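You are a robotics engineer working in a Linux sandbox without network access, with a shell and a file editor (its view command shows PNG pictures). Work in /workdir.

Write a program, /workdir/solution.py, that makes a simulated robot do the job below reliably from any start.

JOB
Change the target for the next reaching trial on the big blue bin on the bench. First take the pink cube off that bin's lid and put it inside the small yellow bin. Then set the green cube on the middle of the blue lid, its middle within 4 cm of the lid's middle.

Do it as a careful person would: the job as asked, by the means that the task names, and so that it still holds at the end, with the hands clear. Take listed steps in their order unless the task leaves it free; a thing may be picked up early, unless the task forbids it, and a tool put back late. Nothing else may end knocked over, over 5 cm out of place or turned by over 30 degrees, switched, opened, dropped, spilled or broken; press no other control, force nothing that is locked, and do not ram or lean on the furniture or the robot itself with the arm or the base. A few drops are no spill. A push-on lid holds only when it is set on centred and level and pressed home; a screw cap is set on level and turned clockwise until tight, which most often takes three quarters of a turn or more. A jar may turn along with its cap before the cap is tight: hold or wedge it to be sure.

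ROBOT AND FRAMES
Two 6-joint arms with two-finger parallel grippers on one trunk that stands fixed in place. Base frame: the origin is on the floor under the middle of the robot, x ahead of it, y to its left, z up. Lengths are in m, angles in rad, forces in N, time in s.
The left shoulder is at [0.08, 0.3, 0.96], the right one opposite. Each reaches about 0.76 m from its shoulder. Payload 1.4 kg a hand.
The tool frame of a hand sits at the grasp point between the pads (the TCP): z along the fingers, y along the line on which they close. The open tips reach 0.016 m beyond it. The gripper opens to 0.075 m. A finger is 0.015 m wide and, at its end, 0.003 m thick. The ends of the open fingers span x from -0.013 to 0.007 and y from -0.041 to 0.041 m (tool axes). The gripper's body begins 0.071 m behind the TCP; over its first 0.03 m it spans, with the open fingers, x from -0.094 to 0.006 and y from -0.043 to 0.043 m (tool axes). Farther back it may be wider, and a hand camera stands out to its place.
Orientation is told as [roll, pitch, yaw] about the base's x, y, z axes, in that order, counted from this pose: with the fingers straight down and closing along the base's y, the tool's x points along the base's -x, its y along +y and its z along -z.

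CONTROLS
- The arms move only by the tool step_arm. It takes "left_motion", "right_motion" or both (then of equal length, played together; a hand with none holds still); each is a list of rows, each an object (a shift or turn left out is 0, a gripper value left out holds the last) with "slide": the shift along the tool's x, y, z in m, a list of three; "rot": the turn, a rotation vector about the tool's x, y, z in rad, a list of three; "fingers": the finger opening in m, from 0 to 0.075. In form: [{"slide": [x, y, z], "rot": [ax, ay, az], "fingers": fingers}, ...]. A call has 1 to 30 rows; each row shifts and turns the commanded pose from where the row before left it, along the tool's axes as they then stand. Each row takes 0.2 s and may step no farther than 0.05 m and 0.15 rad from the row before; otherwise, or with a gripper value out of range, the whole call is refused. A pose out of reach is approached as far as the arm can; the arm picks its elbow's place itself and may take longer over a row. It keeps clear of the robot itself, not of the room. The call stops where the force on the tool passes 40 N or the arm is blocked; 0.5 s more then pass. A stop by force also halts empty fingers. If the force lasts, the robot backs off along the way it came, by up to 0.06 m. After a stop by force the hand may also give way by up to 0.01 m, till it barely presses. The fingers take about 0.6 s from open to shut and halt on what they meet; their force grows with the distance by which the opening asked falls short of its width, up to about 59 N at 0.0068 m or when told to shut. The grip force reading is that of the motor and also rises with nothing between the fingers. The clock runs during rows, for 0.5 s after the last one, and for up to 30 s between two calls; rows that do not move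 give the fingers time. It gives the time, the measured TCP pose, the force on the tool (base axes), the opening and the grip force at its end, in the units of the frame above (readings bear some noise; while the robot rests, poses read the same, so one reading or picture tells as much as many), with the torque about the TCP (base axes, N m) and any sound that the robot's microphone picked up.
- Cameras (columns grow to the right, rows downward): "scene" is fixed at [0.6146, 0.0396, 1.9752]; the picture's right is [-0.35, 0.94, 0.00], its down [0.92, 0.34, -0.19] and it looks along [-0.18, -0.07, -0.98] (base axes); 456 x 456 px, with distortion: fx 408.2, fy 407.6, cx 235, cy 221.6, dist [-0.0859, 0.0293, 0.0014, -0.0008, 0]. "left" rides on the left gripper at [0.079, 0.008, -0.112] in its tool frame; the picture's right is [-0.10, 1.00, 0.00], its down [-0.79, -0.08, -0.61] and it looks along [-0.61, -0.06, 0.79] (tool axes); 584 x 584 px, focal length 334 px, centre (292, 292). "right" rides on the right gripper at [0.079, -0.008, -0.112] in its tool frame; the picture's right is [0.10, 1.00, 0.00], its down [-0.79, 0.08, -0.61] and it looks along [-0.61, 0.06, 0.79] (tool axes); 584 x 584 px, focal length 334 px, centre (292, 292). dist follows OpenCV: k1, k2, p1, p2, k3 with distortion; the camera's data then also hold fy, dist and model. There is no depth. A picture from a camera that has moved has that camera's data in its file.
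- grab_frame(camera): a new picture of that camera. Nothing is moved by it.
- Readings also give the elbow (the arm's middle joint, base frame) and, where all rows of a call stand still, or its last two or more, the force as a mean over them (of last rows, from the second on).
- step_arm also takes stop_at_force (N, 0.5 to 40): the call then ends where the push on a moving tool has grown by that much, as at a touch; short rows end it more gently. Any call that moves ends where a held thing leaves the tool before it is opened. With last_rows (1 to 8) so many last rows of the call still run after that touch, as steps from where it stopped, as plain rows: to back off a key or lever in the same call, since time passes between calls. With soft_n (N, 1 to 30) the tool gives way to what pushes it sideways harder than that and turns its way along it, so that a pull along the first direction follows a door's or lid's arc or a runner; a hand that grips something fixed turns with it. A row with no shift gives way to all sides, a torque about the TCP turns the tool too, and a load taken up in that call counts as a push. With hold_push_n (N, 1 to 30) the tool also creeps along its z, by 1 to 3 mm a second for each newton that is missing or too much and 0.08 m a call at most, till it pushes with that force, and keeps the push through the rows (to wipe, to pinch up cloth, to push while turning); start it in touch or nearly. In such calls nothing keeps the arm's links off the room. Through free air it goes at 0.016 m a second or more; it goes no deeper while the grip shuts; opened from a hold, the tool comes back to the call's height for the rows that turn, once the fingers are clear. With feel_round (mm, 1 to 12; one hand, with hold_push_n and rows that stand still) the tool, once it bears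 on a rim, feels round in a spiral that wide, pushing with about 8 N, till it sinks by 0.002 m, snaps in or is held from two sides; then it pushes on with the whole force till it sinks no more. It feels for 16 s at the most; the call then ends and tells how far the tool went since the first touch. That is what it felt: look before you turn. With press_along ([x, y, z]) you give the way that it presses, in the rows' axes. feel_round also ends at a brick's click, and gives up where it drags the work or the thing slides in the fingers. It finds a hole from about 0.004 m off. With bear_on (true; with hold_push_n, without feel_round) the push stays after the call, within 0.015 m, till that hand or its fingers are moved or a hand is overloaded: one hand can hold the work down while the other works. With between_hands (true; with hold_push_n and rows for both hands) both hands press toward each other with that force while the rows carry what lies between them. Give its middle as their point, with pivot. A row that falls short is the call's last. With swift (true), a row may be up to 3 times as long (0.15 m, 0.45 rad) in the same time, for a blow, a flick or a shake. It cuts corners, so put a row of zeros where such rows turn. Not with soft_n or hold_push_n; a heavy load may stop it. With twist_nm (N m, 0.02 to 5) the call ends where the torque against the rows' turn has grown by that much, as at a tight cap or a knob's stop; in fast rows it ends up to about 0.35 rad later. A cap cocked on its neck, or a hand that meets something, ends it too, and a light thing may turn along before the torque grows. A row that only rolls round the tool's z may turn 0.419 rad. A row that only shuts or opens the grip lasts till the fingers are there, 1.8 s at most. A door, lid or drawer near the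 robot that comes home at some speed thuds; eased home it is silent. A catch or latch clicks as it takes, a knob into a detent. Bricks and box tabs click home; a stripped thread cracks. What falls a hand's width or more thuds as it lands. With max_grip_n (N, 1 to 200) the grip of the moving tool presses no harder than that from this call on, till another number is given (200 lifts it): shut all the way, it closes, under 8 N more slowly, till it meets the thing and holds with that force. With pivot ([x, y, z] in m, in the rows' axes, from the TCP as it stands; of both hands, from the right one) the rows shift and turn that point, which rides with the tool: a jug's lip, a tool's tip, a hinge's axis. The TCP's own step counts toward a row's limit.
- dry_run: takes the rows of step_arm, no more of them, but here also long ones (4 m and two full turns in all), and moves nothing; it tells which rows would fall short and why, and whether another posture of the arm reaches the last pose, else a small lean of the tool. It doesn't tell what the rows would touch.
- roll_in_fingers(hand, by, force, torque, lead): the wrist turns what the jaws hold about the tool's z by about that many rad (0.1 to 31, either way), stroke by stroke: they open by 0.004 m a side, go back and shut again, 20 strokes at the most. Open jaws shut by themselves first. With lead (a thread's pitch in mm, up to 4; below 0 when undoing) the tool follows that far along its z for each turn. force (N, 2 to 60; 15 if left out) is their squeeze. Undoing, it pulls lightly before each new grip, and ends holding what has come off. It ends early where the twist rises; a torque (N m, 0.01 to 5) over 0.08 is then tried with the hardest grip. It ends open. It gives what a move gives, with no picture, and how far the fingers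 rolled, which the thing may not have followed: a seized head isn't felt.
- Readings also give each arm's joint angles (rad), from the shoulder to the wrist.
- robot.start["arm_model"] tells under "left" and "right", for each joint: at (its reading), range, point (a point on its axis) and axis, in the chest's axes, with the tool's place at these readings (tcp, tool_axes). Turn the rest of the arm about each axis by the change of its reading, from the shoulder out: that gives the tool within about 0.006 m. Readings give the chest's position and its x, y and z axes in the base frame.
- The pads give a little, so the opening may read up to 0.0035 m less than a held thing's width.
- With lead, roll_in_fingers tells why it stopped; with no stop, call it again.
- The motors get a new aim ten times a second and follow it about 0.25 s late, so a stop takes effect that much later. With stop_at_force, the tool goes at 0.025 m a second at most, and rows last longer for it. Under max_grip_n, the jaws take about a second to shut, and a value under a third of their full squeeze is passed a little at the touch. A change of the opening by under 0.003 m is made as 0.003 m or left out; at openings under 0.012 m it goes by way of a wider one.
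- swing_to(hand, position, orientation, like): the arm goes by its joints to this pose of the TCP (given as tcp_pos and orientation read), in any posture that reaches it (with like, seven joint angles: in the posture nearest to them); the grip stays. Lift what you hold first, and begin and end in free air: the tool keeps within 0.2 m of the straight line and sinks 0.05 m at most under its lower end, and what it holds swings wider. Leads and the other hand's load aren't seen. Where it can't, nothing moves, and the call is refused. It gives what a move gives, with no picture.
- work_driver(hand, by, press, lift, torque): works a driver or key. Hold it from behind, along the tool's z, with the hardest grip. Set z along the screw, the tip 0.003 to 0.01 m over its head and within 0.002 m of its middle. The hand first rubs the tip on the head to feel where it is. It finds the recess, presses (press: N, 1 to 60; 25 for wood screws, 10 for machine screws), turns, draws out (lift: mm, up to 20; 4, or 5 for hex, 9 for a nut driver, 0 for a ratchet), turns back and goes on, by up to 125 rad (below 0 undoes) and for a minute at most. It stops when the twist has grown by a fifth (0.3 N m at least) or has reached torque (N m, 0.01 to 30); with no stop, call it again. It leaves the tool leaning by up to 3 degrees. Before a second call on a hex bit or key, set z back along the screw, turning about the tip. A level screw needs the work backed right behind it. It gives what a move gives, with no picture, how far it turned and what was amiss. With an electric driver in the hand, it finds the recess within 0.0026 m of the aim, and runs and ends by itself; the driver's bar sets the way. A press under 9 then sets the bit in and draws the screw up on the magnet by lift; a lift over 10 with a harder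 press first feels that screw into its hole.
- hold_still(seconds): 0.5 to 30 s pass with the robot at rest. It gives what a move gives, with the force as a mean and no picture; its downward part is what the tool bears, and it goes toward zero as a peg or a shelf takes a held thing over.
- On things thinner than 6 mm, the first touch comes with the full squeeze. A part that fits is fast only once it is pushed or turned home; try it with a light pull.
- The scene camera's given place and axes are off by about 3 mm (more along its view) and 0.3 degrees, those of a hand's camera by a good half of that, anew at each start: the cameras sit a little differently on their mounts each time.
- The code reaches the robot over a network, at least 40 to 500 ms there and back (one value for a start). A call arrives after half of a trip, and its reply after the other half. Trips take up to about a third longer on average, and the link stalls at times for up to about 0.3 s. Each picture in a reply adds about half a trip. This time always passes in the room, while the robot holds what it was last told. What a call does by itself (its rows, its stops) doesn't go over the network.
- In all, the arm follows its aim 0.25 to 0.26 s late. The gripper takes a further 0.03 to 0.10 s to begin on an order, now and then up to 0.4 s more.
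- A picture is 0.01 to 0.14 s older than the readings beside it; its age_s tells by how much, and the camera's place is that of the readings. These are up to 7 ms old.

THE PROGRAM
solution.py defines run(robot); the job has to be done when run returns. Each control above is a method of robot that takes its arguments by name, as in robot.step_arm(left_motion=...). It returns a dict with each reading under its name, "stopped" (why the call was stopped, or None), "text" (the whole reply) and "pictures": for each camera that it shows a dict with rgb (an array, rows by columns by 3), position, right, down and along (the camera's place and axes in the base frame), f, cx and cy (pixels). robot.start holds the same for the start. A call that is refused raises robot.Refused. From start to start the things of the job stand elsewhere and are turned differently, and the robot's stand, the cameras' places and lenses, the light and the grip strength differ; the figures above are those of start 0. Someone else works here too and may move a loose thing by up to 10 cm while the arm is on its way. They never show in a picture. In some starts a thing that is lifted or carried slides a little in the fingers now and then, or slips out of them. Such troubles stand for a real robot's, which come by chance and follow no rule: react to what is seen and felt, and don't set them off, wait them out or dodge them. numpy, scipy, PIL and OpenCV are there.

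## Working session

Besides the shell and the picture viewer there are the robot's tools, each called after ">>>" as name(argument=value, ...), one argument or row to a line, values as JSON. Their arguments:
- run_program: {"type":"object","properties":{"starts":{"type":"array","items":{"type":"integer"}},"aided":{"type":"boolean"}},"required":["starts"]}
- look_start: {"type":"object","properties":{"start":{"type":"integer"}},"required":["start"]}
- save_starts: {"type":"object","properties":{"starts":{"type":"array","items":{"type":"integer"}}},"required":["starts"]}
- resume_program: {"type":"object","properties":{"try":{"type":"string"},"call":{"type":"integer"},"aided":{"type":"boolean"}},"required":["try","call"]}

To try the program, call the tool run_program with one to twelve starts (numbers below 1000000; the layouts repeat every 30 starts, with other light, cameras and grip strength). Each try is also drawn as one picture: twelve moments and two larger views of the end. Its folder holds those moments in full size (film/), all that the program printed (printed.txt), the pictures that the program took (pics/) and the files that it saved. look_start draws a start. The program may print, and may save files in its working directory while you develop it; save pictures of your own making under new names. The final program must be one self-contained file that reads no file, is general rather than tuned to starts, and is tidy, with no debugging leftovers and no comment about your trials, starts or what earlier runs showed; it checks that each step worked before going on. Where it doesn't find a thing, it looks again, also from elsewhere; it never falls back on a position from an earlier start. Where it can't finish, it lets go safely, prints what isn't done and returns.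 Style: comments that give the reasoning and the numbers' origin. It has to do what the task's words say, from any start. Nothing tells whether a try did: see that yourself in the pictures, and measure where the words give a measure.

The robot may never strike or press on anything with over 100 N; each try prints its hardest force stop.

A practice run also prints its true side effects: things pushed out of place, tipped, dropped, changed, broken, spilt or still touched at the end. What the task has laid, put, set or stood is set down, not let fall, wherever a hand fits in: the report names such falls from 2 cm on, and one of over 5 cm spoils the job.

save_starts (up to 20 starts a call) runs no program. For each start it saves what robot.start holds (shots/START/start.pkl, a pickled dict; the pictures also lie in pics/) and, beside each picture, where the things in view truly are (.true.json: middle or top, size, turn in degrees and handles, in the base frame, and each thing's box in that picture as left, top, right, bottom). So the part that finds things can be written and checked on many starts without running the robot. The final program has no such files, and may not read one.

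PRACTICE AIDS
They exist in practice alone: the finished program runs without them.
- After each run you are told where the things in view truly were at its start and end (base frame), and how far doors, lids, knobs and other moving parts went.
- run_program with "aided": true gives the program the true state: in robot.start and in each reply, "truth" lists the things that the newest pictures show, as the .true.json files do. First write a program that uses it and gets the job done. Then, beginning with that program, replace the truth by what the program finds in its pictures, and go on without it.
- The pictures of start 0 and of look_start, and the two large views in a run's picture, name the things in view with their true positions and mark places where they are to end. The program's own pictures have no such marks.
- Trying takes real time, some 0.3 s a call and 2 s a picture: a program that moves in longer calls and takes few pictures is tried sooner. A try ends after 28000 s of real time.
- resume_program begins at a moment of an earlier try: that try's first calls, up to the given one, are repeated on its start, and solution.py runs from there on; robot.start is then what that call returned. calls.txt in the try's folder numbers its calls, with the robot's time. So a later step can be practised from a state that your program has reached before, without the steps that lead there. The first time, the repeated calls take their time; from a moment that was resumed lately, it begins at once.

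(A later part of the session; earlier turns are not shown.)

```bash
cd /workdir && cat src/a_geom.py src/b_see.py
```

```text
"""Put the pink cube from the blue bin's lid into the yellow bin, then the green cube on the lid's middle.

The job runs in rounds. Each begins with both hands parked and a picture from the fixed camera, and
makes the one move that this picture calls for. So every move is checked by the next round, and a
cube that was moved or has slipped is simply fetched from where it now is.

The hands truly lie up to 6 degrees and some millimetres off their readings. Before a cube is taken
or set down, the hand's own camera therefore measures that error, by fitting the known shapes of
bins and cube to their outlines. Poses are chosen with a model of the arm's reach and of the hand's
shape, because the lid is high and near the end of the reach. Where no one arm reaches both the cube
and its place, the other arm first brings it to a corner of the lid that both reach.
"""
import itertools
from dataclasses import dataclass, field

import cv2
import numpy as np
from scipy.optimize import least_squares
from scipy.spatial import cKDTree
from scipy.spatial.transform import Rotation

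# Measured sizes of the things and heights over the floor, in m. Their places come from the pictures.
CUBE = 0.031
BENCH_Z = 0.760
LID_Z, RIM_Z = 1.038, 1.065           # the lid's sunken face and its rim
COLLAR_Z = 1.0                        # the lower edge of the blue bin's collar, just under the lid
LID_HALF, LID_CORNER = np.array([0.201, 0.300]), 0.060
BOX_HALF = np.array([0.117, 0.075])   # "box" is the yellow bin; its +x end is the low one
BOX_FLOOR_Z, BOX_LIP_Z, BOX_TOP_Z = 0.764, 0.832, 0.887

UP = np.array([0.0, 0.0, 1.0])
CORNERS = np.array(list(itertools.product([-1.0, 1.0], repeat=3)))


# ---------------------------------------------------------------- geometry

def turn(vector):
    return Rotation.from_rotvec(vector).as_matrix()


def rotvec(R):
    return Rotation.from_matrix(R).as_rotvec()


def wrap(angle, period=2 * np.pi):
    return (angle + period / 2) % period - period / 2


def tool_axes(heading, dip):
    """Fingers pointing `dip` below level toward `heading`, closing level."""
    heading, dip = np.broadcast_arrays(heading, dip)
    z = np.stack([np.cos(dip) * np.cos(heading), np.cos(dip) * np.sin(heading), -np.sin(dip)], -1)
    y = np.stack([-np.sin(heading), np.cos(heading), np.zeros_like(heading)], -1)
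    return np.stack([np.cross(y, z), y, z], -1)


def heading_dip(R):
    return np.arctan2(-R[0, 1], R[1, 1]), np.arctan2(-R[2, 2], -R[2, 0])


@dataclass
class Thing:
    """A place and a turn about the vertical, in the base frame."""
    pos: np.ndarray
    yaw: float

    def to_base(self, points):
        return np.asarray(points) @ turn(self.yaw * UP).T + self.pos

    def to_local(self, points):
        return (np.asarray(points) - self.pos) @ turn(self.yaw * UP)


def block_distance(p, low, high):
    """Distance of points from a block; like all distances here, negative inside."""
    d = np.maximum(np.asarray(low) - p, p - np.asarray(high))
    return np.linalg.norm(np.maximum(d, 0), axis=-1) + np.minimum(d.max(-1), 0)


def corner_distance(a, b):
    """Distance from a square corner, given the distances from its two faces."""
    return np.hypot(np.maximum(a, 0), np.maximum(b, 0)) + np.minimum(np.maximum(a, b), 0)


def beyond_lid_edge(local):
    d = np.abs(local[..., :2]) - (LID_HALF - LID_CORNER)
    return corner_distance(d[..., 0], d[..., 1]) - LID_CORNER


def lid_distance(lid, points):
    p = lid.to_local(points)
    out, z = beyond_lid_edge(p), p[..., 2]
    under = COLLAR_Z - z
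    top = corner_distance(out, np.maximum(z - LID_Z, under))
    # The rim is 22 mm wide on top and slopes 18 mm inward on its way down.
    slope = -0.83 * (out + 0.022) + 0.555 * (z - RIM_Z)
    rim = corner_distance(np.maximum(out, slope), np.maximum(z - RIM_Z, under))
    # The tub stands back by 2 cm under the collar and by 4 cm at its foot.
    tub = corner_distance(out + 0.02 + 0.08 * np.maximum(under, 0), z - LID_Z)
    latches = block_distance(np.abs(p), [0, 0.29, COLLAR_Z], [0.07, 0.32, 1.06])
    return np.minimum.reduce([top, rim, tub, latches])


def box_distance(box, points):
    p = box.to_local(points)
    p[..., 1] = np.abs(p[..., 1])
    x, y = BOX_HALF
    side, end = 0.008, 0.016  # the walls, with their posts and stacking ledge
    return np.minimum.reduce([
        block_distance(p, [-x, y - side, 0], [x, y, BOX_TOP_Z]),
        block_distance(p, [-x, -y, 0], [-x + end, y, BOX_TOP_Z]),
        block_distance(p, [x - end, -y, 0], [x, y, BOX_LIP_Z]),
        block_distance(p, [-x, -y, 0], [x, y, BOX_FLOOR_Z])])


def hand_balls(opening):
    """The hand as balls (x, y, z, radius) in the tool frame; the four at the tips come first.

    Fingers and body follow the robot's description, the wrist and the camera's stalk its pictures.
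    """
    y = opening / 2
    tips = [(x, side * (y + 0.002), 0.013, 0.003) for side in (-1, 1) for x in (0.003, -0.009)]
    fingers = [(x, side * (y + out), z, radius) for side in (-1, 1) for x, out, z, radius
               in [(-0.002, 0.004, -0.02, 0.008), (-0.004, 0.005, -0.045, 0.010), (-0.04, 0.005, -0.045, 0.010)]]
    body = [(x, side * max(0.033, y + 0.006), z, 0.012)
            for side in (-1, 1) for x in (-0.005, -0.045, -0.083) for z in (-0.08, -0.095)]
    body += [(x, 0, -0.083, 0.012) for x in (-0.005, -0.083)]
    wrist = [(-0.045, 0, z, 0.035) for z in (-0.12, -0.16, -0.20)] + [(-0.105, 0, -0.166, 0.04)]
    stalk = [(x, 0, -0.122, 0.006) for x in (0.01, 0.03, 0.045, 0.06, 0.07)]
    return np.array(tips + fingers + body + wrist + stalk)


class Kinematics:
    """Closed-form reach test: three parallel joints in a plane, then a wrist whose axes meet."""

    def __init__(self, start, side):
        model = start["arm_model"][side]
        chest = np.array(start["chest position"])
        point = np.array(model["point"]) + chest
        tcp, axes = np.array(model["tcp"]) + chest, np.array(model["tool_axes"]).T
        roll_axis = np.array(model["axis"][6])
        wrist = point[6] + roll_axis * ((point[5] - point[6]) @ roll_axis)
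        self.foot = np.r_[point[0, :2], point[1, 2]]
        self.offset = np.linalg.norm(point[1] - self.foot)
        self.upper = np.linalg.norm(point[3] - point[1])
        self.fore = np.linalg.norm(point[4] - point[3])
        self.link = np.linalg.norm(wrist - point[4])
        self.wrist = axes.T @ (wrist - tcp)
        joints = [1, 3, 4, 5, 6]
        travel = np.array(model["range"])[joints] - np.array(model["at"])[joints, None]
        self.limits = travel + self.solve(tcp, axes)[0][:, None]
        # Wrist yaw and roll reach equally far both ways, whatever their sign in the model.
        self.limits[3:] = np.diff(travel[3:]) * [-0.5, 0.5]

    def solve(self, p, R):
        """Joint angles, the stretch that is left (m), and the two ends of the forearm."""
        wrist = p + R @ self.wrist - self.foot
        out = wrist * [1, 1, 0]
        out = out / np.linalg.norm(out, axis=-1, keepdims=True)
        x, y, z = R[..., 0], R[..., 1], R[..., 2]
        pitch = np.arctan2(-z[..., 2], (z * out).sum(-1))
        r = (wrist * out).sum(-1) - self.link * np.cos(pitch) - self.offset
        h = wrist[..., 2] + self.link * np.sin(pitch)
        span = np.hypot(r, h)
        bend = np.arccos(np.clip((span**2 - self.upper**2 - self.fore**2) / (2 * self.upper * self.fore), -1, 1))
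        rise = np.arctan2(h, r) + np.arctan2(self.fore * np.sin(bend), self.upper + self.fore * np.cos(bend))
        across = np.sin(pitch)[..., None] * out + np.cos(pitch)[..., None] * UP
        angles = np.stack([-rise, bend, pitch + rise - bend,
                           np.arcsin(np.clip((z * np.cross(UP, out)).sum(-1), -1, 1)),
                           np.arctan2((y * across).sum(-1), -(x * across).sum(-1))], -1)

        def in_plane(r, h):
            return self.foot + (self.offset + r)[..., None] * out + h[..., None] * UP
        return (angles, self.upper + self.fore - span,
                in_plane(self.upper * np.cos(rise), self.upper * np.sin(rise)), in_plane(r, h))

    def slack(self, p, R):
        """How far (m) the pose lies inside the reach; a joint's range counts at 0.1 m a radian."""
        angles, stretch = self.solve(p, R)[:2]
        inside = np.minimum(angles - self.limits[:, 0], self.limits[:, 1] - angles)
        return np.minimum(stretch, 0.1 * inside.min(-1))


# ---------------------------------------------------------------- pictures

def lid_ring(inset, z):
    """Points round the lid's outline, close enough together to be cut off at a camera's plane."""
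    core, radius = LID_HALF - LID_CORNER, LID_CORNER - inset
    corners = []
    for quarter, sign in enumerate([(1, 1), (-1, 1), (-1, -1), (1, -1)]):
        angle = np.linspace(0, np.pi / 2, 7) + quarter * np.pi / 2
        corners.append(core * sign + radius * np.c_[np.cos(angle), np.sin(angle)])
    ring = np.vstack([np.vstack([a, np.linspace(a[-1], b[0], 12)])
                      for a, b in zip(corners, corners[1:] + corners[:1])])
    return np.c_[ring, np.full(len(ring), z)]


def block(low, high):
    return np.where(CORNERS > 0, high, low)


def blue_bin_parts():
    """Convex pieces that together give the outline: lid, latches, tapering tub."""
    return [np.vstack([lid_ring(0.006, RIM_Z), lid_ring(0, RIM_Z - 0.008), lid_ring(0, 1.032)]),
            block([-0.07, -0.318, 1.035], [0.07, 0.318, 1.055]),
            np.vstack([lid_ring(0.02, 1.03), lid_ring(0.035, 0.9), lid_ring(0.05, BENCH_Z)])]


def yellow_bin_parts():
    """Convex pieces: the tub up to the lip, the back wall and the two side walls."""
    x, y = BOX_HALF
    heights = [BENCH_Z, BOX_TOP_Z]

    def piece(xs, ys, zs):
        points = np.array(list(itertools.product(xs, ys, zs)))
        # The walls lean in by 3 mm toward the foot.
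        points[:, :2] *= 1 - 0.003 / BOX_HALF * ((BOX_TOP_Z - points[:, 2:]) / (BOX_TOP_Z - BENCH_Z))
        return points
    along = np.linspace(-x, x, 12)
    return [piece(along, [-y, y], [BENCH_Z, BOX_LIP_Z]), piece([-x, -x + 0.004], [-y, y], heights),
            piece(along, [-y, -y + 0.011], heights), piece(along, [y - 0.011, y], heights)]


BLUE_BIN, YELLOW_BIN = blue_bin_parts(), yellow_bin_parts()
# How far a hand may be turned (rad) and shifted (m) from its reading. It is mostly sag.
TWIST_SPREAD, SHIFT_SPREAD = [0.04, 0.04, 0.015], [0.003, 0.003, 0.006]
# The cubes' edges are rounded by about 3 mm.
CUBE_POINTS = np.vstack([CORNERS * (CUBE / 2 - 0.002 * (1 - axis)) for axis in np.eye(3)])


class View:
    """One picture with its camera; `axes` holds right, down and along as columns."""

    def __init__(self, picture):
        self.rgb = cv2.GaussianBlur(np.asarray(picture["rgb"], np.float32), (0, 0), 0.7)
        self.pos = np.array(picture["position"], float)
        axes = np.array([picture["right"], picture["down"], picture["along"]], float).T
        self.axes = Rotation.from_matrix(axes).as_matrix()
        self.focal = np.array([picture["f"], picture.get("fy", picture["f"])], float)
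        self.centre = np.array([picture["cx"], picture["cy"]], float) - 0.5
        self.dist = np.array(picture.get("dist", np.zeros(5)), float)
        self.hidden = np.zeros(self.rgb.shape[:2], np.uint8)

    def project(self, points):
        """Pixels of those points that lie in front of the camera."""
        p = (np.atleast_2d(points) - self.pos) @ self.axes
        p = p[p[:, 2] > 0.015]
        xy = p[:, :2] / p[:, 2:]
        k1, k2, p1, p2, k3 = self.dist
        x, y = np.clip(xy.T, -1, 1)  # the lens formula holds only inside the picture
        r2 = x * x + y * y
        bent = np.c_[2 * p1 * x * y + p2 * (r2 + 2 * x * x), p1 * (r2 + 2 * y * y) + 2 * p2 * x * y]
        return (xy * (1 + r2 * (k1 + r2 * (k2 + r2 * k3)))[:, None] + bent) * self.focal + self.centre

    def flat(self, pixels):
        """Pixels as directions (x/z, y/z), free of the lens's distortion."""
        xy = (np.atleast_2d(pixels) - self.centre) / self.focal
        return cv2.undistortPoints(xy[:, None].astype(np.float64), np.eye(3), self.dist)[:, 0]

    def on_level(self, pixels, z):
        xy = self.flat(pixels)
        rays = np.c_[xy, np.ones(len(xy))] @ self.axes.T
        return self.pos + rays * ((z - self.pos[2]) / rays[:, 2:])

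    def correct(self, tcp, twist, shift):
        """Move the camera from where it is read to where it truly is."""
        self.pos, self.axes = tcp + shift + turn(twist) @ (self.pos - tcp), turn(twist) @ self.axes

    def cover(self, parts, grow=0):
        """Mask of what these convex pieces cover, grown by so many pixels."""
        mask = np.zeros(self.rgb.shape[:2], np.uint8)
        for part in parts:
            pixels = self.project(part)
            if len(pixels) > 2:
                cv2.fillConvexPoly(mask, cv2.convexHull(np.round(pixels).astype(np.int32)), 1)
        return dilate(mask, grow)

    def contrast(self, a, b):
        """Colour channel a against channel b, nearly free of brightness."""
        a, b = self.rgb[..., "rgb".index(a)], self.rgb[..., "rgb".index(b)]
        return (a - b) / (a + b + 12)

    def outline(self, mask, skip=0):
        """Directions along the mask's outer border, but not where it is cut off or hidden."""
        contours = cv2.findContours(mask, cv2.RETR_EXTERNAL, cv2.CHAIN_APPROX_NONE)[0]
        pixels = np.vstack([c[:, 0] for c in contours] + [np.zeros((0, 2), int)])
        inside = ((pixels > 2) & (pixels < np.array(mask.shape[::-1]) - 3)).all(1)
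        pixels = pixels[inside & ((dilate(self.hidden, 2) | skip)[pixels[:, 1], pixels[:, 0]] == 0)]
        pixels = pixels[::len(pixels) // 200 + 1]
        return self.flat(pixels) if len(pixels) else np.zeros((0, 2))


def dilate(mask, pixels):
    size = 2 * int(pixels) + 1
    return cv2.dilate(mask, cv2.getStructuringElement(cv2.MORPH_ELLIPSE, (size, size)))


def blobs(mask, least):
    """The connected parts of a mask that have at least so many pixels, largest first."""
    count, labels, stats, _ = cv2.connectedComponentsWithStats(mask.astype(np.uint8))
    area = stats[:, cv2.CC_STAT_AREA]
    return [(labels == i).astype(np.uint8) for i in sorted(range(1, count), key=lambda i: -area[i])
            if area[i] >= least]


def pixels_of(mask):
    return np.argwhere(mask)[:, ::-1]


def filled(mask):
    """The convex hull of a mask."""
    hull = np.zeros_like(mask)
    return cv2.fillConvexPoly(hull, cv2.convexHull(pixels_of(mask).astype(np.int32)), 1)


def outline_error(directions, parts, pos, axes):
    """How far (rad) each direction lies outside the outline of the pieces, for a camera at pos."""
    error = np.full(len(directions), 1.0)
    for part in parts:
        p = (part - pos) @ axes
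        p = p[p[:, 2] > 0.015]
        if len(p) < 3:
            continue
        xy = p[:, :2] / p[:, 2:]
        hull = xy[cv2.convexHull(xy.astype(np.float32), returnPoints=False)[:, 0]]
        edge = np.roll(hull, -1, 0) - hull
        normal = np.c_[edge[:, 1], -edge[:, 0]] / (np.hypot(*edge.T)[:, None] + 1e-12)
        error = np.minimum(error, (directions @ normal.T - (hull * normal).sum(1)).max(1))
    return error


def robust_fit(errors, guess, spread, scales=(20, 6, 2), weight=1.0):
    """Fit outline errors (px) round a guess; `spread` is how far each unknown may be expected off.

    Stray border points lose their say as the scale shrinks. Neighbouring points err alike, so
    each counts for less than one.
    """
    x = np.zeros(len(guess))
    for scale in scales:
        def residuals(x):
            e = errors(guess + x * spread) / scale
            return np.r_[np.sign(e) * np.sqrt(np.log1p(e * e)) * 0.66 * weight, x]
        x = least_squares(residuals, x, max_nfev=30, ftol=1e-3, xtol=1e-3).x
    return guess + x * spread


def agreement(errors, pixels=2.5):
    """The share of an outline that lies within so many pixels of the fitted shape."""
    return float(np.mean(np.abs(errors) < pixels)) if len(errors) else 0.0


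def blue_mask(view, least):
    """The lid's blue scores about 0.4, its rim in glare 0.1, a bluish wall up to 0.15."""
    mask = (view.contrast("b", "r") > least) & (view.contrast("g", "r") > 0.65 * least)
    return cv2.morphologyEx(mask.astype(np.uint8), cv2.MORPH_OPEN, np.ones((3, 3), np.uint8))


def yellow_mask(view):
    """Yellow has far less blue in it than the wooden bench, whose score is taken from the picture."""
    score, warmth = view.contrast("g", "b"), view.contrast("r", "g")
    wood = (warmth > 0.04) & (score > 0.07) & (score < 0.28) & (view.rgb[..., 0] > 120)
    level = np.clip(np.median(score[wood]) + 0.12, 0.23, 0.33) if wood.sum() > 500 else 0.28
    return ((score > level) & (warmth > -0.03)).astype(np.uint8)


def outer_outline(view, mask):
    """The outline without the bays that glare, or things lying in front, cut into a mask."""
    core = cv2.erode(filled(mask), np.ones((13, 13), np.uint8), borderValue=0)
    return view.outline(mask, core)


def fit_thing(view, mask, directions, parts, z):
    """Place and turn of a thing of known shape in the fixed camera, or None if it doesn't fit."""
    if len(directions) < 40:
        return None
    seen = view.on_level(pixels_of(mask)[::5], z)[:, :2].astype(np.float32)
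    middle, _, angle = cv2.minAreaRect(seen)

    def errors(x):
        pieces = [Thing(np.r_[x[:2], 0], x[2]).to_base(part) for part in parts]
        # The middles of a mask's border pixels lie half a pixel inside its edge.
        return outline_error(directions, pieces, view.pos, view.axes) * view.focal[0] + 0.5
    fits = [robust_fit(errors, np.r_[middle, np.radians(angle) + quarter * np.pi / 2], np.r_[0.2, 0.2, 0.5])
            for quarter in range(4)]
    best = min(fits, key=lambda x: np.log1p(errors(x)**2).sum())
    return Thing(np.r_[best[:2], 0], wrap(best[2])) if agreement(errors(best)) > 0.55 else None


def find_lid(view):
    """The blue bin in the fixed camera: a strongly blue patch, grown over the paler glare round it."""
    for seed in blobs(blue_mask(view, 0.16), 1500):
        # Another blue bin may stand on the floor behind the robot.
        if view.on_level(pixels_of(seed).mean(0), RIM_Z)[0, 0] > 0.3:
            mask = blobs(blue_mask(view, 0.05) & dilate(filled(seed), 14), 1)[0]
            lid = fit_thing(view, mask, outer_outline(view, mask), BLUE_BIN, RIM_Z)
            if lid is not None:
                return lid
    return None


def find_box(view, lid):
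    """The yellow bin in the fixed camera, from which the blue bin may hide a part of it."""
    view.hidden |= view.cover([lid.to_base(part) for part in BLUE_BIN], 1)
    for mask in blobs(yellow_mask(view), 400)[:3]:
        box = fit_thing(view, mask, view.outline(mask), YELLOW_BIN, BOX_LIP_Z)
        if box is not None:
            return box
    return None


def cube_score(view, colour):
    """Positive on the cube's colour; negative on lid, bench, walls and the yellow bin."""
    if colour == "pink":
        # Wood is as red as the cube, but lacks its blue.
        redness = view.contrast("r", "g")
        return np.minimum(redness - 0.03, redness + 1.6 * view.contrast("b", "g") - 0.06)
    return np.minimum(view.contrast("g", "b") - 0.04, 2 * (view.contrast("g", "r") + 0.005))


def spot_cube(view, colour, region, z):
    """Middle of the best cube-sized patch of this colour in the region, at height z, or None."""
    score = cube_score(view, colour)
    size = CUBE * view.focal[0] / (view.pos[2] - z)
    if z > LID_Z:
        # In the lid's glare a cube is nearly white, but still redder or yellower than its surroundings.
        around = cv2.medianBlur(view.rgb.astype(np.uint8), 2 * int(1.6 * size) + 1) + 12.0
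        r, g, b = np.moveaxis(np.log((view.rgb + 12) / around), -1, 0) / 2
        redness = view.contrast("r", "g") - 0.03
        score = np.minimum(r - g, redness + 0.04) if colour == "pink" else g - b - 2 * np.maximum(redness, 0)
    disc = cv2.getStructuringElement(cv2.MORPH_ELLIPSE, (2 * round(0.6 * size) + 1,) * 2)
    score = cv2.filter2D(np.clip(score, -0.03, 0.12).astype(np.float32), -1, disc / disc.sum()) * region
    # The lid's mottled glare scores up to 0.03 as pink and 0.04 as green, a cube mostly twice that.
    if score.max() < (0.02 if z < LID_Z else 0.035 if colour == "pink" else 0.045):
        return None
    patch = max(blobs(score > 0.6 * score.max(), 1), key=lambda mask: (score * mask).max())
    if patch.sum() > 3 * size**2:
        return None
    return view.on_level(pixels_of(patch).mean(0), z)[0]


def cube_mask(view, seed):
    """Grow a patch of the cube's colour to the whole cube, its pale top and stripe included.

    Each pixel near the patch goes to whichever is nearer in colour, the patch or the ring round it.
    """
    hull = filled(seed)
    size = np.sqrt(hull.sum())
    near = dilate(hull, 3 + 0.35 * size) > 0
    ring = (dilate(hull, 6 + 0.45 * size) > 0) & ~near
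    logs = np.log(view.rgb + 12)
    light = logs.mean(-1, keepdims=True)
    look = np.concatenate([logs - light, 0.2 * light], -1)

    def distance(samples):
        samples = samples[::len(samples) // 400 + 1]
        return cKDTree(samples).query(look[near], k=5)[0].mean(1)
    inner = cv2.erode(hull, np.ones((3, 3), np.uint8)) > 0
    mask = np.zeros_like(seed)
    mask[near] = distance(look[inner & (view.hidden == 0) | (seed > 0)]) < distance(look[ring])
    mask = cv2.morphologyEx(mask | seed, cv2.MORPH_OPEN, np.ones((5, 5), np.uint8))
    return filled(max(blobs(mask, 1) or [seed], key=lambda b: (b & seed).sum()))


def hand_parts(opening):
    """Convex pieces of the gripper in the tool frame, as they stand before its own camera."""
    y = opening / 2
    parts = [block([-0.094, -0.046, -0.16], [-0.005, 0.046, -0.071]),
             block([-0.02, -0.05, -0.078], [0.006, 0.05, -0.066])]
    for side in (-1, 1):
        parts.append(np.vstack([block([-0.010, y, 0.016], [0.004, y + 0.002, 0.016]),
                                block([-0.094, y, -0.071], [0.006, y + 0.023, -0.06])]) * [1, side, 1])
    return parts


def cube_patches(view, colour, region=1, level=0.0):
    """Masks of the things of the cube's colour in a hand's picture, largest first."""
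    score = cube_score(view, colour) - level
    for patch in blobs((score > 0) & (region > view.hidden), 120)[:4]:
        # In warm light a shadow has a little of the pink's tint, but under a third of it.
        strong = patch & (score > 0.3 * np.percentile(score[patch > 0], 85))
        yield cube_mask(view, (blobs(strong, 60) or [patch])[0])


def place_by_size(view, mask):
    """Where a cube is, to a tenth of its distance: seen aslant it covers 1.4 times a face's area."""
    ray = np.r_[view.flat(pixels_of(mask).mean(0))[0], 1]
    return view.pos + view.axes @ ray * view.focal[0] * CUBE * np.sqrt(1.4 * np.linalg.norm(ray) / mask.sum())


def cube_outline(view, mask):
    """A standing cube's outline without its foot, which is lost in its shadow or behind the rim."""
    def rise(directions):
        rays = np.c_[directions, np.ones(len(directions))]
        return rays @ view.axes[2] / np.linalg.norm(rays, axis=1)
    directions, whole = view.outline(mask), rise(view.flat(pixels_of(mask)[::7]))
    return directions[rise(directions) > whole.min() + 0.35 * np.ptp(whole)]


def fit_held_cube(view, mask, tcp, axes, offset, dip):
    """The middle of a held cube in the tool frame, or None if the mask isn't its shape."""
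    directions = view.outline(mask)

    def errors(x):
        points = (CUBE_POINTS @ tool_axes(0.0, x[3]) + x[:3]) @ axes.T + tcp
        return outline_error(directions, [points], view.pos, view.axes) * view.focal[0] + 0.5
    if len(directions) < 60:
        return None
    x = robust_fit(errors, np.r_[offset, dip], np.r_[0.012, 0.002, 0.012, 0.12], (25, 10, 3), 0.65)
    return x[:3] * [1, 0, 1] if agreement(errors(x), 4) > 0.85 else None


def upper_border(view):
    """The blue bin's upper border in a hand's picture: the lid's far edges.

    The rest of its outline is of no use, for its glossy sides mirror the bench.
    """
    blue = blue_mask(view, 0.18) > view.hidden
    # Seen from close by, bands of glare cut the bin into pieces.
    groups = blobs(dilate(blue.astype(np.uint8), 15), 5000)
    if not groups:
        return np.zeros((0, 2))
    mask = groups[0] & blue
    directions = outer_outline(view, mask)
    down = directions * view.axes[2, 2] - view.axes[2, :2]
    down /= np.linalg.norm(down, axis=1, keepdims=True)

    def inside(area, below):
        pixels = np.round(directions * view.focal + view.centre + below * down).astype(int)
        return area[tuple(np.clip(pixels[:, ::-1], 0, np.array(area.shape) - 1).T)] > 0
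    return directions[inside(mask, 6) & ~inside(filled(mask), -8)]


def lid_outline(view, lid):
    """The level stretches of that border, within 9 degrees of where the lid is expected."""
    directions, top = upper_border(view), [lid.to_base(BLUE_BIN[0])]
    error, raised = [outline_error(directions + up * view.axes[2, :2], top, view.pos, view.axes) for up in (0, 0.01)]
    return directions[(np.abs(error) < np.radians(9)) & (raised - error > 0.005)]


def fit_lid(views):
    """The blue bin from several hand pictures, each turned by an error of its own; or None."""
    seen = [(view, border[::2]) for view in views for border in [upper_border(view)] if len(border) > 20]
    if len(seen) < 3:
        return None

    def errors(x):
        parts = [Thing(np.r_[x[:2], 0], x[2]).to_base(part) for part in BLUE_BIN[:2]]
        return np.concatenate([outline_error(border, parts, view.pos, turn(twist) @ view.axes) * view.focal[0]
                               for (view, border), twist in zip(seen, x[3:].reshape(-1, 3))])
    # What stands on the bench is about 0.4 m from the cameras.
    middle = np.mean([view.pos + 0.4 * view.axes @ np.r_[border.mean(0), 1] for view, border in seen], axis=0)
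    spread = np.r_[0.2, 0.2, 0.5, TWIST_SPREAD * len(seen)]
    fits = [robust_fit(errors, np.r_[middle[:2], yaw, np.zeros(3 * len(seen))], spread, (40, 12, 4))
            for yaw in (0, np.pi / 2)]
    best = max(fits, key=lambda x: agreement(errors(x), 4))
    return Thing(np.r_[best[:2], 0], wrap(best[2])) if agreement(errors(best), 4) > 0.9 else None


def box_outline(view, mask):
    """The yellow bin's outline; what lies in it at the picture's edge makes no bay in that."""
    frame = filled(mask)
    frame[2:-2, 2:-2] = 0
    return view.outline(mask | frame)


def box_contents(view, box):
    """Places (in the bin's frame) where its floor is not plain yellow: other things lie there."""
    x, y = BOX_HALF - 0.015
    floor = view.cover([box.to_base(block([-x, -y, BOX_FLOOR_Z], [x, y, BOX_FLOOR_Z]))]) > view.hidden
    if floor.sum() < 500:
        return np.zeros((0, 3))
    yellow = view.contrast("g", "b")
    # Shadows keep the floor's hue; the cubes' faces and stripes have half of it or less.
    other = floor & (yellow < 0.55 * np.median(yellow[floor]))
    other = cv2.morphologyEx(other.astype(np.uint8), cv2.MORPH_OPEN, np.ones((5, 5), np.uint8))
    if not other.any():
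        return np.zeros((0, 3))
    tops = box.to_local(view.on_level(pixels_of(other), BOX_FLOOR_Z + CUBE))
    return np.unique(np.round(tops, 2), axis=0) * [1, 1, 0] + (BOX_FLOOR_Z + CUBE / 2) * UP


@dataclass
class Target:
    """A thing to be fitted to a hand's picture."""
    thing: Thing         # where it is expected; after the fit, where it is
    parts: list          # its shape, as convex pieces
    outline: np.ndarray  # directions along its border in the picture
    spread: tuple        # how far its x, y, z and yaw, and its border (px, all round), may be off
    share: float = 0.0   # how much of the outline fits


def fit_hand_view(view, tcp, targets):
    """Fit the targets' poses, and the hand's remaining turn and shift, to one picture.

    The readings are off by some millimetres and 2 to 6 degrees. A bin's far-flung outline
    fixes the turn; a thing's size and its resting height fix the height of the hand.
    """
    guess = np.concatenate([np.zeros(6)] + [np.r_[t.thing.pos, t.thing.yaw, 0.5] for t in targets])
    spread = np.concatenate([TWIST_SPREAD, SHIFT_SPREAD] + [t.spread for t in targets])

    def things(x):
        return [Thing(y[:3], y[3]) for y in x[6:].reshape(-1, 5)]

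    def errors(x):
        R = turn(x[:3])
        pos, axes = tcp + x[3:6] + R @ (view.pos - tcp), R @ view.axes
        return [outline_error(t.outline, [thing.to_base(part) for part in t.parts], pos, axes) * view.focal[0] + grown
                for t, thing, grown in zip(targets, things(x), x[10::5])]
    # Each outline counts as much as 50 points, however long it is.
    weight = np.concatenate([np.full(len(t.outline), np.sqrt(50 / max(len(t.outline), 50))) for t in targets])
    x = robust_fit(lambda x: np.concatenate(errors(x)), guess, spread, (25, 10, 3), weight)
    for target, thing, error in zip(targets, things(x), errors(x)):
        target.thing, target.share = thing, agreement(error, 4)
    return x[:3], x[3:6]
```

```bash
cd /workdir && cat src/c_move.py
```

```text
# ---------------------------------------------------------------- moving
# A pose is (x, y, z, heading, dip) of the TCP where it truly is; the fingers close level.

TIP_GAP, BODY_GAP = 0.005, 0.013  # wanted gaps; a 3 degree error moves the camera by 8 mm
LEAST_ROOM = 0.35                 # no pose is used that keeps less than this share of those gaps
TRAVEL_GAP = 0.028                # under way the arm strays by a centimetre, and the bins are light
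LEAST_SLACK = 0.005               # nearer to full stretch than this, the elbow doesn't come to rest
FOREARM_RADIUS = 0.045


class Setback(Exception):
    """A step did not work out. The job goes on from a new look."""


@dataclass
class World:
    """What has been seen so far."""
    lid: Thing = None
    box: Thing = None
    cubes: dict = field(default_factory=dict)
    contents: np.ndarray = field(default_factory=lambda: np.zeros((0, 3)))  # in the yellow bin's frame

    def distance(self, points, but=None):
        """Distance from each point to the nearest thing, leaving out the cube of one colour."""
        found = [points[..., 2] - BENCH_Z]
        if self.lid is None:  # until it is found, it may stand anywhere on its side of the bench
            found.append(block_distance(points, [0.35, -1, 0], [2, 0.2, RIM_Z]))
        else:
            found.append(lid_distance(self.lid, points))
        if self.box is not None:
            found.append(box_distance(self.box, points))
            if len(self.contents):
                found.append(cKDTree(self.box.to_base(self.contents)).query(points)[0] - CUBE / 2)
        for colour, cube in self.cubes.items():
            if colour != but:
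                found.append(block_distance(cube.to_local(points), -CUBE / 2, CUBE / 2))
        return np.minimum.reduce(found)

    def floor_under(self, point):
        """Height of the surface on which a thing at this point lies or would land."""
        if point[2] > LID_Z - 0.05 and beyond_lid_edge(self.lid.to_local(point)) < 0:
            return LID_Z
        if self.box is not None and (np.abs(self.box.to_local(point)[:2]) < BOX_HALF).all():
            return BOX_FLOOR_Z
        return BENCH_Z


@dataclass
class Load:
    """A cube in the fingers: its middle in the tool frame, and the dip at which it is level."""
    colour: str
    offset: np.ndarray
    dip: float


def axes_of(pose):
    return tool_axes(pose[..., 3], pose[..., 4])


def stride(step):
    """Length of a change of pose; a radian counts as 0.25 m, the length of the hand."""
    return np.linalg.norm(step * [1, 1, 1, 0.25, 0.25], axis=-1)


def shortfall(value, wanted, scale):
    """A cost that is 0 from the wanted value on, and 1 where `scale` is missing."""
    return (np.maximum(wanted - value, 0) / scale)**2


class Arm:
    """One arm: where its hand truly is, what it holds, and how it gets about."""

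    def __init__(self, robot, side, world):
        self.robot, self.side, self.world = robot, side, world
        self.sign = 1 if side == "left" else -1
        self.kinematics = Kinematics(robot.start, side)
        self.twist, self.shift = np.zeros(3), np.zeros(3)  # the true hand against its reading
        self.load = None
        self.shunned = []  # poses at which a step has gone wrong
        self.note(robot.start)
        self.aim = self.tcp, self.axes  # the commanded pose, from which the rows count
        self.mount = self.axes.T @ (robot.start["pictures"][side]["position"] - self.tcp)

    def note(self, reply):
        self.tcp = np.array(reply[self.side + "_tcp_pos"], float)
        turned = Rotation.from_euler("xyz", reply[self.side + "_orientation"]).as_matrix()
        self.axes = turned @ np.diag([-1.0, 1.0, -1.0])
        self.opening = reply[self.side + "_opening"]

    def true_axes(self):
        return turn(self.twist) @ self.axes

    def where(self):
        return np.r_[self.tcp + self.shift, heading_dip(self.true_axes())]

    def as_read(self, pose):
        return pose[..., :3] - self.shift, turn(-self.twist) @ axes_of(pose)

    def slack(self, pose):
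        return self.kinematics.slack(*self.as_read(pose))

    def room(self, pose, opening, but=None, offset=None, gap=0.0):
        """The narrowest gap to anything, as a share of the wanted gap; `offset` adds a held cube."""
        camera = np.r_[self.mount + [0.008, 0, -0.010], 0.014]  # its housing, behind the lens
        balls = np.vstack([hand_balls(opening), camera])
        wanted = np.r_[[TIP_GAP] * 4, [BODY_GAP] * (len(balls) - 4)]
        if offset is not None:
            balls, wanted = np.vstack([balls, np.r_[offset, 0.02]]), np.r_[wanted, TIP_GAP]
        points = pose[..., None, :3] + np.einsum("...ij,kj->...ki", axes_of(pose), balls[:, :3])
        hand = ((self.world.distance(points, but) - balls[:, 3]) / np.maximum(wanted, gap)).min(-1)
        forearm = np.linspace(*self.kinematics.solve(*self.as_read(pose))[2:], 6)
        return np.minimum(hand, (self.world.distance(forearm, but).min(0) - FOREARM_RADIUS) / max(BODY_GAP, gap))

    def strain(self, pose, opening, but=None, offset=None):
        """Cost of poses that are tight, near the end of the reach or shunned; infinite where impossible."""
        slack = self.slack(pose)
        cost, able = np.full(slack.shape, np.inf), slack > LEAST_SLACK
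        room = self.room(pose[able], opening, but, offset)
        cost[able] = np.where(room < LEAST_ROOM, np.inf, shortfall(room, 1.3, 0.3))
        shun = sum(2.5 * np.exp(-(stride(pose - other) / 0.05)**2) for other in self.shunned)
        return cost + shortfall(slack, 0.015, 0.006) + shun

    def sees(self, pose, cube):
        """Whether from these poses the camera sees the upper half of a cube over the lid's rim."""
        camera = pose[..., :3] + axes_of(pose) @ self.mount
        return lid_distance(self.world.lid, np.linspace(camera, cube, 24)).min(0) > 0.003

    def send(self, rows, **options):
        """Play rows, 30 a call; tell why they were stopped, if they were, and raise where the cube is lost."""
        for first in range(0, len(rows), 30):
            reply = self.robot.step_arm(**{self.side + "_motion": rows[first:first + 30]}, **options)
            self.note(reply)
            if reply["stopped"] or "out of reach" in reply["text"]:
                self.aim = self.tcp, self.axes
            if self.load and not holds_cube(self.opening):
                colour, self.load = self.load.colour, None
                self.world.cubes[colour] = Thing(self.where()[:3], 0.0)
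                raise Setback(f"The {colour} cube slipped out of the fingers.")
            if reply["stopped"] or "leant on" in reply["text"]:
                return reply["stopped"] or "It leant on something."
        return None

    def play(self, corners, step, trim):
        """Go straight from corner to corner, easing in and out so that the soft joints don't swing.

        The arm rests off its aim; `trim` is the share of that error which is taken to last.
        """
        poses = [self.where()]
        for corner in corners:
            count = int(max(np.ceil(stride(corner - poses[-1]) / step), 3))
            t = np.linspace(0, 1, count + 1)[1:, None]
            poses.extend(poses[-1] + t * t * (3 - 2 * t) * (corner - poses[-1]))
        places, axes = self.as_read(np.array(poses))
        p, R = self.aim
        lag = np.r_[p - self.tcp, rotvec(R @ self.axes.T)]
        # Friction explains 12 mm at most; to aim farther off would only press on something.
        lag *= min(trim, 0.012 / max(np.linalg.norm(lag[:3]), 1e-6))
        offsets = np.linspace(np.r_[p - places[0], rotvec(R @ axes[0].T)], lag, len(poses))
        rows = []
        for place, axis, offset in list(zip(places, axes, offsets))[1:]:
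            next_p, next_R = place + offset[:3], turn(offset[3:]) @ axis
            rows.append({"slide": (R.T @ (next_p - p)).tolist(), "rot": rotvec(R.T @ next_R).tolist()})
            p, R = next_p, next_R
        self.aim = p, R
        return self.send(rows + [{}])

    def follow(self, corners, step=0.02, trim=0.0):
        """Play a way. A hand that is stopped, or ends far off, backs away, for it has met something.

        Far off is twice the centimetre by which the soft joints may rest below their aim.
        """
        start = self.where()
        stopped = self.play(corners, step, trim)
        if stopped or stride(self.where() - corners[-1]) > 0.022:
            here, way = self.where(), np.vstack([start, corners])
            leg = np.argmin(np.linalg.norm(np.linspace(way[:-1], way[1:], 30)[..., :3] - here[:3], axis=-1).min(0))
            back = way[leg] - way[leg + 1]
            self.play([here + back * 0.03 / max(stride(back), 0.03) + np.r_[0.01 * UP, 0, 0]], 0.01, 0.0)
            self.aim = self.tcp, self.axes  # in free air the hand is where it is aimed
            raise Setback(f"The {self.side} arm didn't get where it was sent. {stopped or ''}")

    def settle(self, pose):
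        """Go the last centimetres to a pose, and take out what the joints' friction leaves."""
        for _ in range(3):
            self.follow([pose], step=0.006, trim=0.8)
            if stride(self.where() - pose) < 0.004:
                break

    def lower(self, pose):
        """Lower the held cube to a pose, or until it stands: the soft arm then stays above its aim."""
        for _ in range(2):
            height = self.tcp[2]
            if self.play([pose], 0.006, 0.8) or self.where()[2] < pose[2] + 0.004 or self.tcp[2] > height - 0.002:
                break

    def travel(self, goal):
        """Go to a pose by the shortest of many two-corner ways that stays clear and in reach."""
        start = self.where()
        if stride(goal - start) < 0.003:
            return
        shoulder = self.kinematics.foot
        ways = []
        # The corners lie at some share of the straight way, raised over its ends (or not: -1), drawn
        # toward the shoulder, and with the fingers leaning flatter. The first way is the straight one.
        for shares, level, pull, lean in itertools.product(
                [(0.33, 0.67), (0, 1), (0, 0.6), (0.4, 1), (0.75, 1), (0, 0.25)],
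                [-1, -0.02, 0, 0.025, 0.06, 0.12], [0, 0.06, 0.15, 0.3], [0, -0.2]):
            corners = start + np.array(shares)[:, None] * (goal - start)
            corners[:, 2] = np.maximum(corners[:, 2], max(start[2], goal[2]) + level)
            corners[:, :2] += pull * (shoulder[:2] - corners[:, :2])
            corners[:, 4] += lean
            ways.append([start, *corners, goal])
        ways = np.array(ways)
        poses = np.linspace(ways[:, :-1], ways[:, 1:], 12, axis=2).reshape(len(ways), -1, 5)
        lengths = stride(np.diff(ways, axis=1))
        colour, offset = (self.load.colour, self.load.offset) if self.load else (None, None)
        room, slack = self.room(poses, self.opening, colour, offset, TRAVEL_GAP), self.slack(poses)
        tight = shortfall(room, 1.0, 0.2) + shortfall(slack, 0.015, 0.005)
        cost = lengths.sum(1) + (tight * np.repeat(lengths, 12, axis=1)).sum(1) / 12
        # A way may be as tight as its ends, which are given, but no tighter.
        cost[room.min(1) < min(0.6, room[0, 0], room[0, -1]) - 0.1] = np.inf
        cost[slack.min(1) < min(LEAST_SLACK, slack[0, 0], slack[0, -1]) - 0.002] = np.inf
        best = int(np.argmin(cost))
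        if np.isinf(cost[best]):
            raise Setback(f"The {self.side} arm has no clear way.")
        self.follow([goal] if best == 0 else ways[best, 1:][lengths[best] > 1e-4])

    def set_fingers(self, opening, **options):
        self.send([{"fingers": opening}, {}, {}], **options)

    def look(self):
        """A picture from the hand at rest, its camera put where it is known to truly be."""
        for _ in range(4):  # the picture shows the last readings' pose only once the arm rests
            view = View(self.robot.grab_frame(camera=self.side)["pictures"][self.side])
            if np.linalg.norm(view.pos - self.tcp - self.axes @ self.mount) < 0.002:
                break
            self.note(self.robot.hold_still(seconds=0.5))
        view.hidden = self.cover(view, hand_parts(self.opening), 9)
        if self.load:
            self.measure_load(view)
        view.correct(self.tcp, self.twist, self.shift)
        return view

    def cover(self, view, parts, grow=0):
        return view.cover([part @ self.axes.T + self.tcp for part in parts], grow)

    def measure_load(self, view):
        """See where the held cube sits, for it may have slid; it then counts as part of the hand."""
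        load, hand = self.load, view.hidden

        def cube(grow):
            return self.cover(view, [CUBE_POINTS @ tool_axes(0.0, load.dip) + load.offset], grow)
        # Between the fingers the cube is in deep shade. What stands out beyond them tells enough.
        between = block([-0.094, -0.02, -0.071], [0, 0.02, 0.012])
        view.hidden = self.cover(view, hand_parts(self.opening) + [between], 1)
        region = self.cover(view, [load.offset + CORNERS * 0.035]) > view.hidden
        # The yellow bin's glow takes the cube's colour away, but it still differs from what is round it.
        score = cube_score(view, load.colour)
        levels = (np.median(score[cube(0) > 0]) + np.percentile(score[region > cube(20)], [75, 95])) / 2
        for mask in (mask for level in levels for mask in cube_patches(view, load.colour, region, min(level, 0))):
            offset = fit_held_cube(view, mask, self.tcp, self.axes, load.offset, load.dip)
            if offset is not None and np.linalg.norm(offset - GRIP_OFFSET) < 0.04:
                load.offset = offset
                break
        view.hidden = hand | cube(12)

    def plausible(self, twist, shift):
        """Whether the hand can be off by this much more: in all, by 8 degrees and 25 mm at most."""
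        return np.linalg.norm(self.twist + twist) < np.radians(8) and abs(self.shift[2] + shift[2]) < 0.025

    def learn(self, twist, shift):
        self.twist, self.shift = rotvec(turn(twist) @ turn(self.twist)), self.shift + shift


def holds_cube(opening):
    """Whether the jaws hold a cube by its faces. The pads give 3.5 mm; gripped askew it is 36 to 44 mm wide."""
    return 0.022 < opening < 0.036


# ---------------------------------------------------------------- planning
# Costs are sums of (deviation / what is tolerable)^2. Below 3 a way is good; no grip that costs 12 is tried.

HEADINGS, DIPS = np.radians(np.arange(-90, 91, 5)), np.radians(np.arange(24, 89, 2))
GRIP_OFFSET = np.array([-0.002, 0.0, 0.008])  # the cube's middle between the pads
STEEP = np.radians(60)                        # a dip at which the hand is well clear of the surface
WIDE, NARROW = 0.066, 0.048                   # openings: 17 mm a side to spare, or 8 mm by a wall


@dataclass
class Plan:
    """A pose at a cube, and the pose from which the hand goes straight in and to which it returns."""
    cost: float = np.inf
    pose: np.ndarray = None
    standoff: np.ndarray = None
    opening: float = WIDE
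    cube: np.ndarray = None


def grid(*values):
    """All combinations of the values' rows."""
    picks = np.meshgrid(*[np.arange(len(v)) for v in values], indexing="ij")
    return [np.asarray(v)[pick.ravel()] for v, pick in zip(values, picks)]


def best_plan(arm, colour, middles, offsets, headings, dips, cost, opening):
    """Of these ways to have a cube in the hand, the best one that has a straight way in and out."""
    poses = np.c_[middles - np.einsum("nij,nj->ni", tool_axes(headings, dips), offsets), headings, dips]
    fair = np.flatnonzero(cost < 12)
    cost = cost[fair] + arm.strain(poses[fair], opening, colour)
    order = [i for i in np.argsort(cost)[:120:3] if np.isfinite(cost[i])]
    if not order:
        return Plan()
    pick, rise, lean = grid(order, np.radians([30, 40, 50, 60, 70, 85]), np.radians([0, -6, -12, -20]))
    cost, pick = cost[pick], fair[pick]
    poses, middles = poses[pick], middles[pick]
    # Below the lid the standoff is higher than the yellow bin, wherever that may have been pushed.
    length = 0.07 if middles[0, 2] > LID_Z else 0.15
    back = np.c_[-np.cos(rise) * np.cos(poses[:, 3]), -np.cos(rise) * np.sin(poses[:, 3]), np.sin(rise)]
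    standoffs = poses + np.c_[length * back, np.zeros(len(back)), lean]
    line = np.linspace(poses + 0.02 / length * (standoffs - poses), standoffs, round(length / 0.014))
    cost = (cost + arm.strain(line, opening, colour, GRIP_OFFSET).mean(0) + ((rise - 1.0) / 0.5)**2
            + (lean / 0.25)**2 + 5 * ~arm.sees(standoffs, middles))
    best = np.argmin(cost)
    return Plan(cost[best], poses[best], standoffs[best], opening, middles[best])


def plan_grip(arm, colour, cube, dip, heading=None, openings=(WIDE, NARROW)):
    """How to take a cube by two faces, at a dip near that at which it will be set down."""
    # Near the end of the reach the cube is taken nearer the fingertips, which still cover 14 mm of it.
    offsets = [GRIP_OFFSET + np.array([x, 0, z]) / 1000 for x in range(0, 13, 4) for z in range(-3, 16, 3)]
    offsets, headings, dips = grid(offsets, HEADINGS, DIPS)
    cost = ((wrap(headings - cube.yaw, np.pi / 2) / 0.2)**2 + ((dips - dip) / 0.3)**2
            + (((offsets - GRIP_OFFSET) / [0.007, 1, 0.005])**2).sum(1))
    if heading is not None:
        cost += ((headings - heading) / 0.3)**2
    middles = np.tile(cube.pos, (len(cost), 1))
    best = Plan()
    # The narrow opening costs extra, and is only tried where the wide one does badly.
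    for extra, opening in zip((0, 2), openings):
        if best.cost > 2 * extra:
            plan = best_plan(arm, colour, middles, offsets, headings, dips, cost + extra, opening)
            best = min(best, plan, key=lambda p: p.cost)
    return best


def plan_place(arm, load, spots, heading=None):
    """How to set a cube down, nearly flat, on one of the spots (x, y, z of the surface, cost).

    A load without a dip is one not yet picked up, which can still be taken to suit.
    """
    spots, headings, dips = grid(spots, HEADINGS, DIPS)
    tilt = np.zeros(len(dips)) if load.dip is None else dips - load.dip
    middles = spots[:, :3] + np.outer(CUBE / 2 * (np.cos(tilt) + np.abs(np.sin(tilt))), UP)
    # Tilted by less than 45 degrees, a cube settles on the face that it stood on.
    cost = spots[:, 3] + (tilt / 0.25)**2 + 99 * (np.abs(tilt) > np.radians(33)) + ((dips - STEEP) / 0.6)**2
    if heading is not None:
        cost += ((headings - heading) / 0.1)**2
    offsets = np.tile(load.offset, (len(cost), 1))
    best = Plan()
    # Only where the fingertips would stand out below the cube is it let go from a few millimetres up.
    for extra, height in zip((0, 2, 6), (0.0, 0.005, 0.010)):
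        if best.cost > 2 * extra:
            plan = best_plan(arm, load.colour, middles + height * UP, offsets, headings, dips, cost + extra, NARROW)
            best = min(best, plan, key=lambda p: p.cost)
    return best


def plan_relay(colour, giver, giver_dip, taker, taker_dip, spots):
    """Cost, spot and heading at which one arm best sets a cube down for the other to take."""
    spot, headings, dips = grid(spots, HEADINGS, DIPS)
    poses = np.c_[spot[:, :3] + CUBE / 2 * UP - tool_axes(headings, dips) @ GRIP_OFFSET, headings, dips]
    give, take = [(arm.strain(poses, WIDE, colour) + ((dips - dip) / 0.25)**2).reshape(len(spots), -1, len(DIPS)).min(2)
                  for arm, dip in ((giver, giver_dip), (taker, taker_dip))]
    skew = (wrap(HEADINGS[:, None] - HEADINGS, np.pi / 2) / 0.2)**2
    cost = spots[:, 3:] + give + (take[:, None] + skew).min(2)
    i, j = np.unravel_index(np.argmin(cost), cost.shape)
    return cost[i, j], spots[i:i + 1], HEADINGS[j]
```

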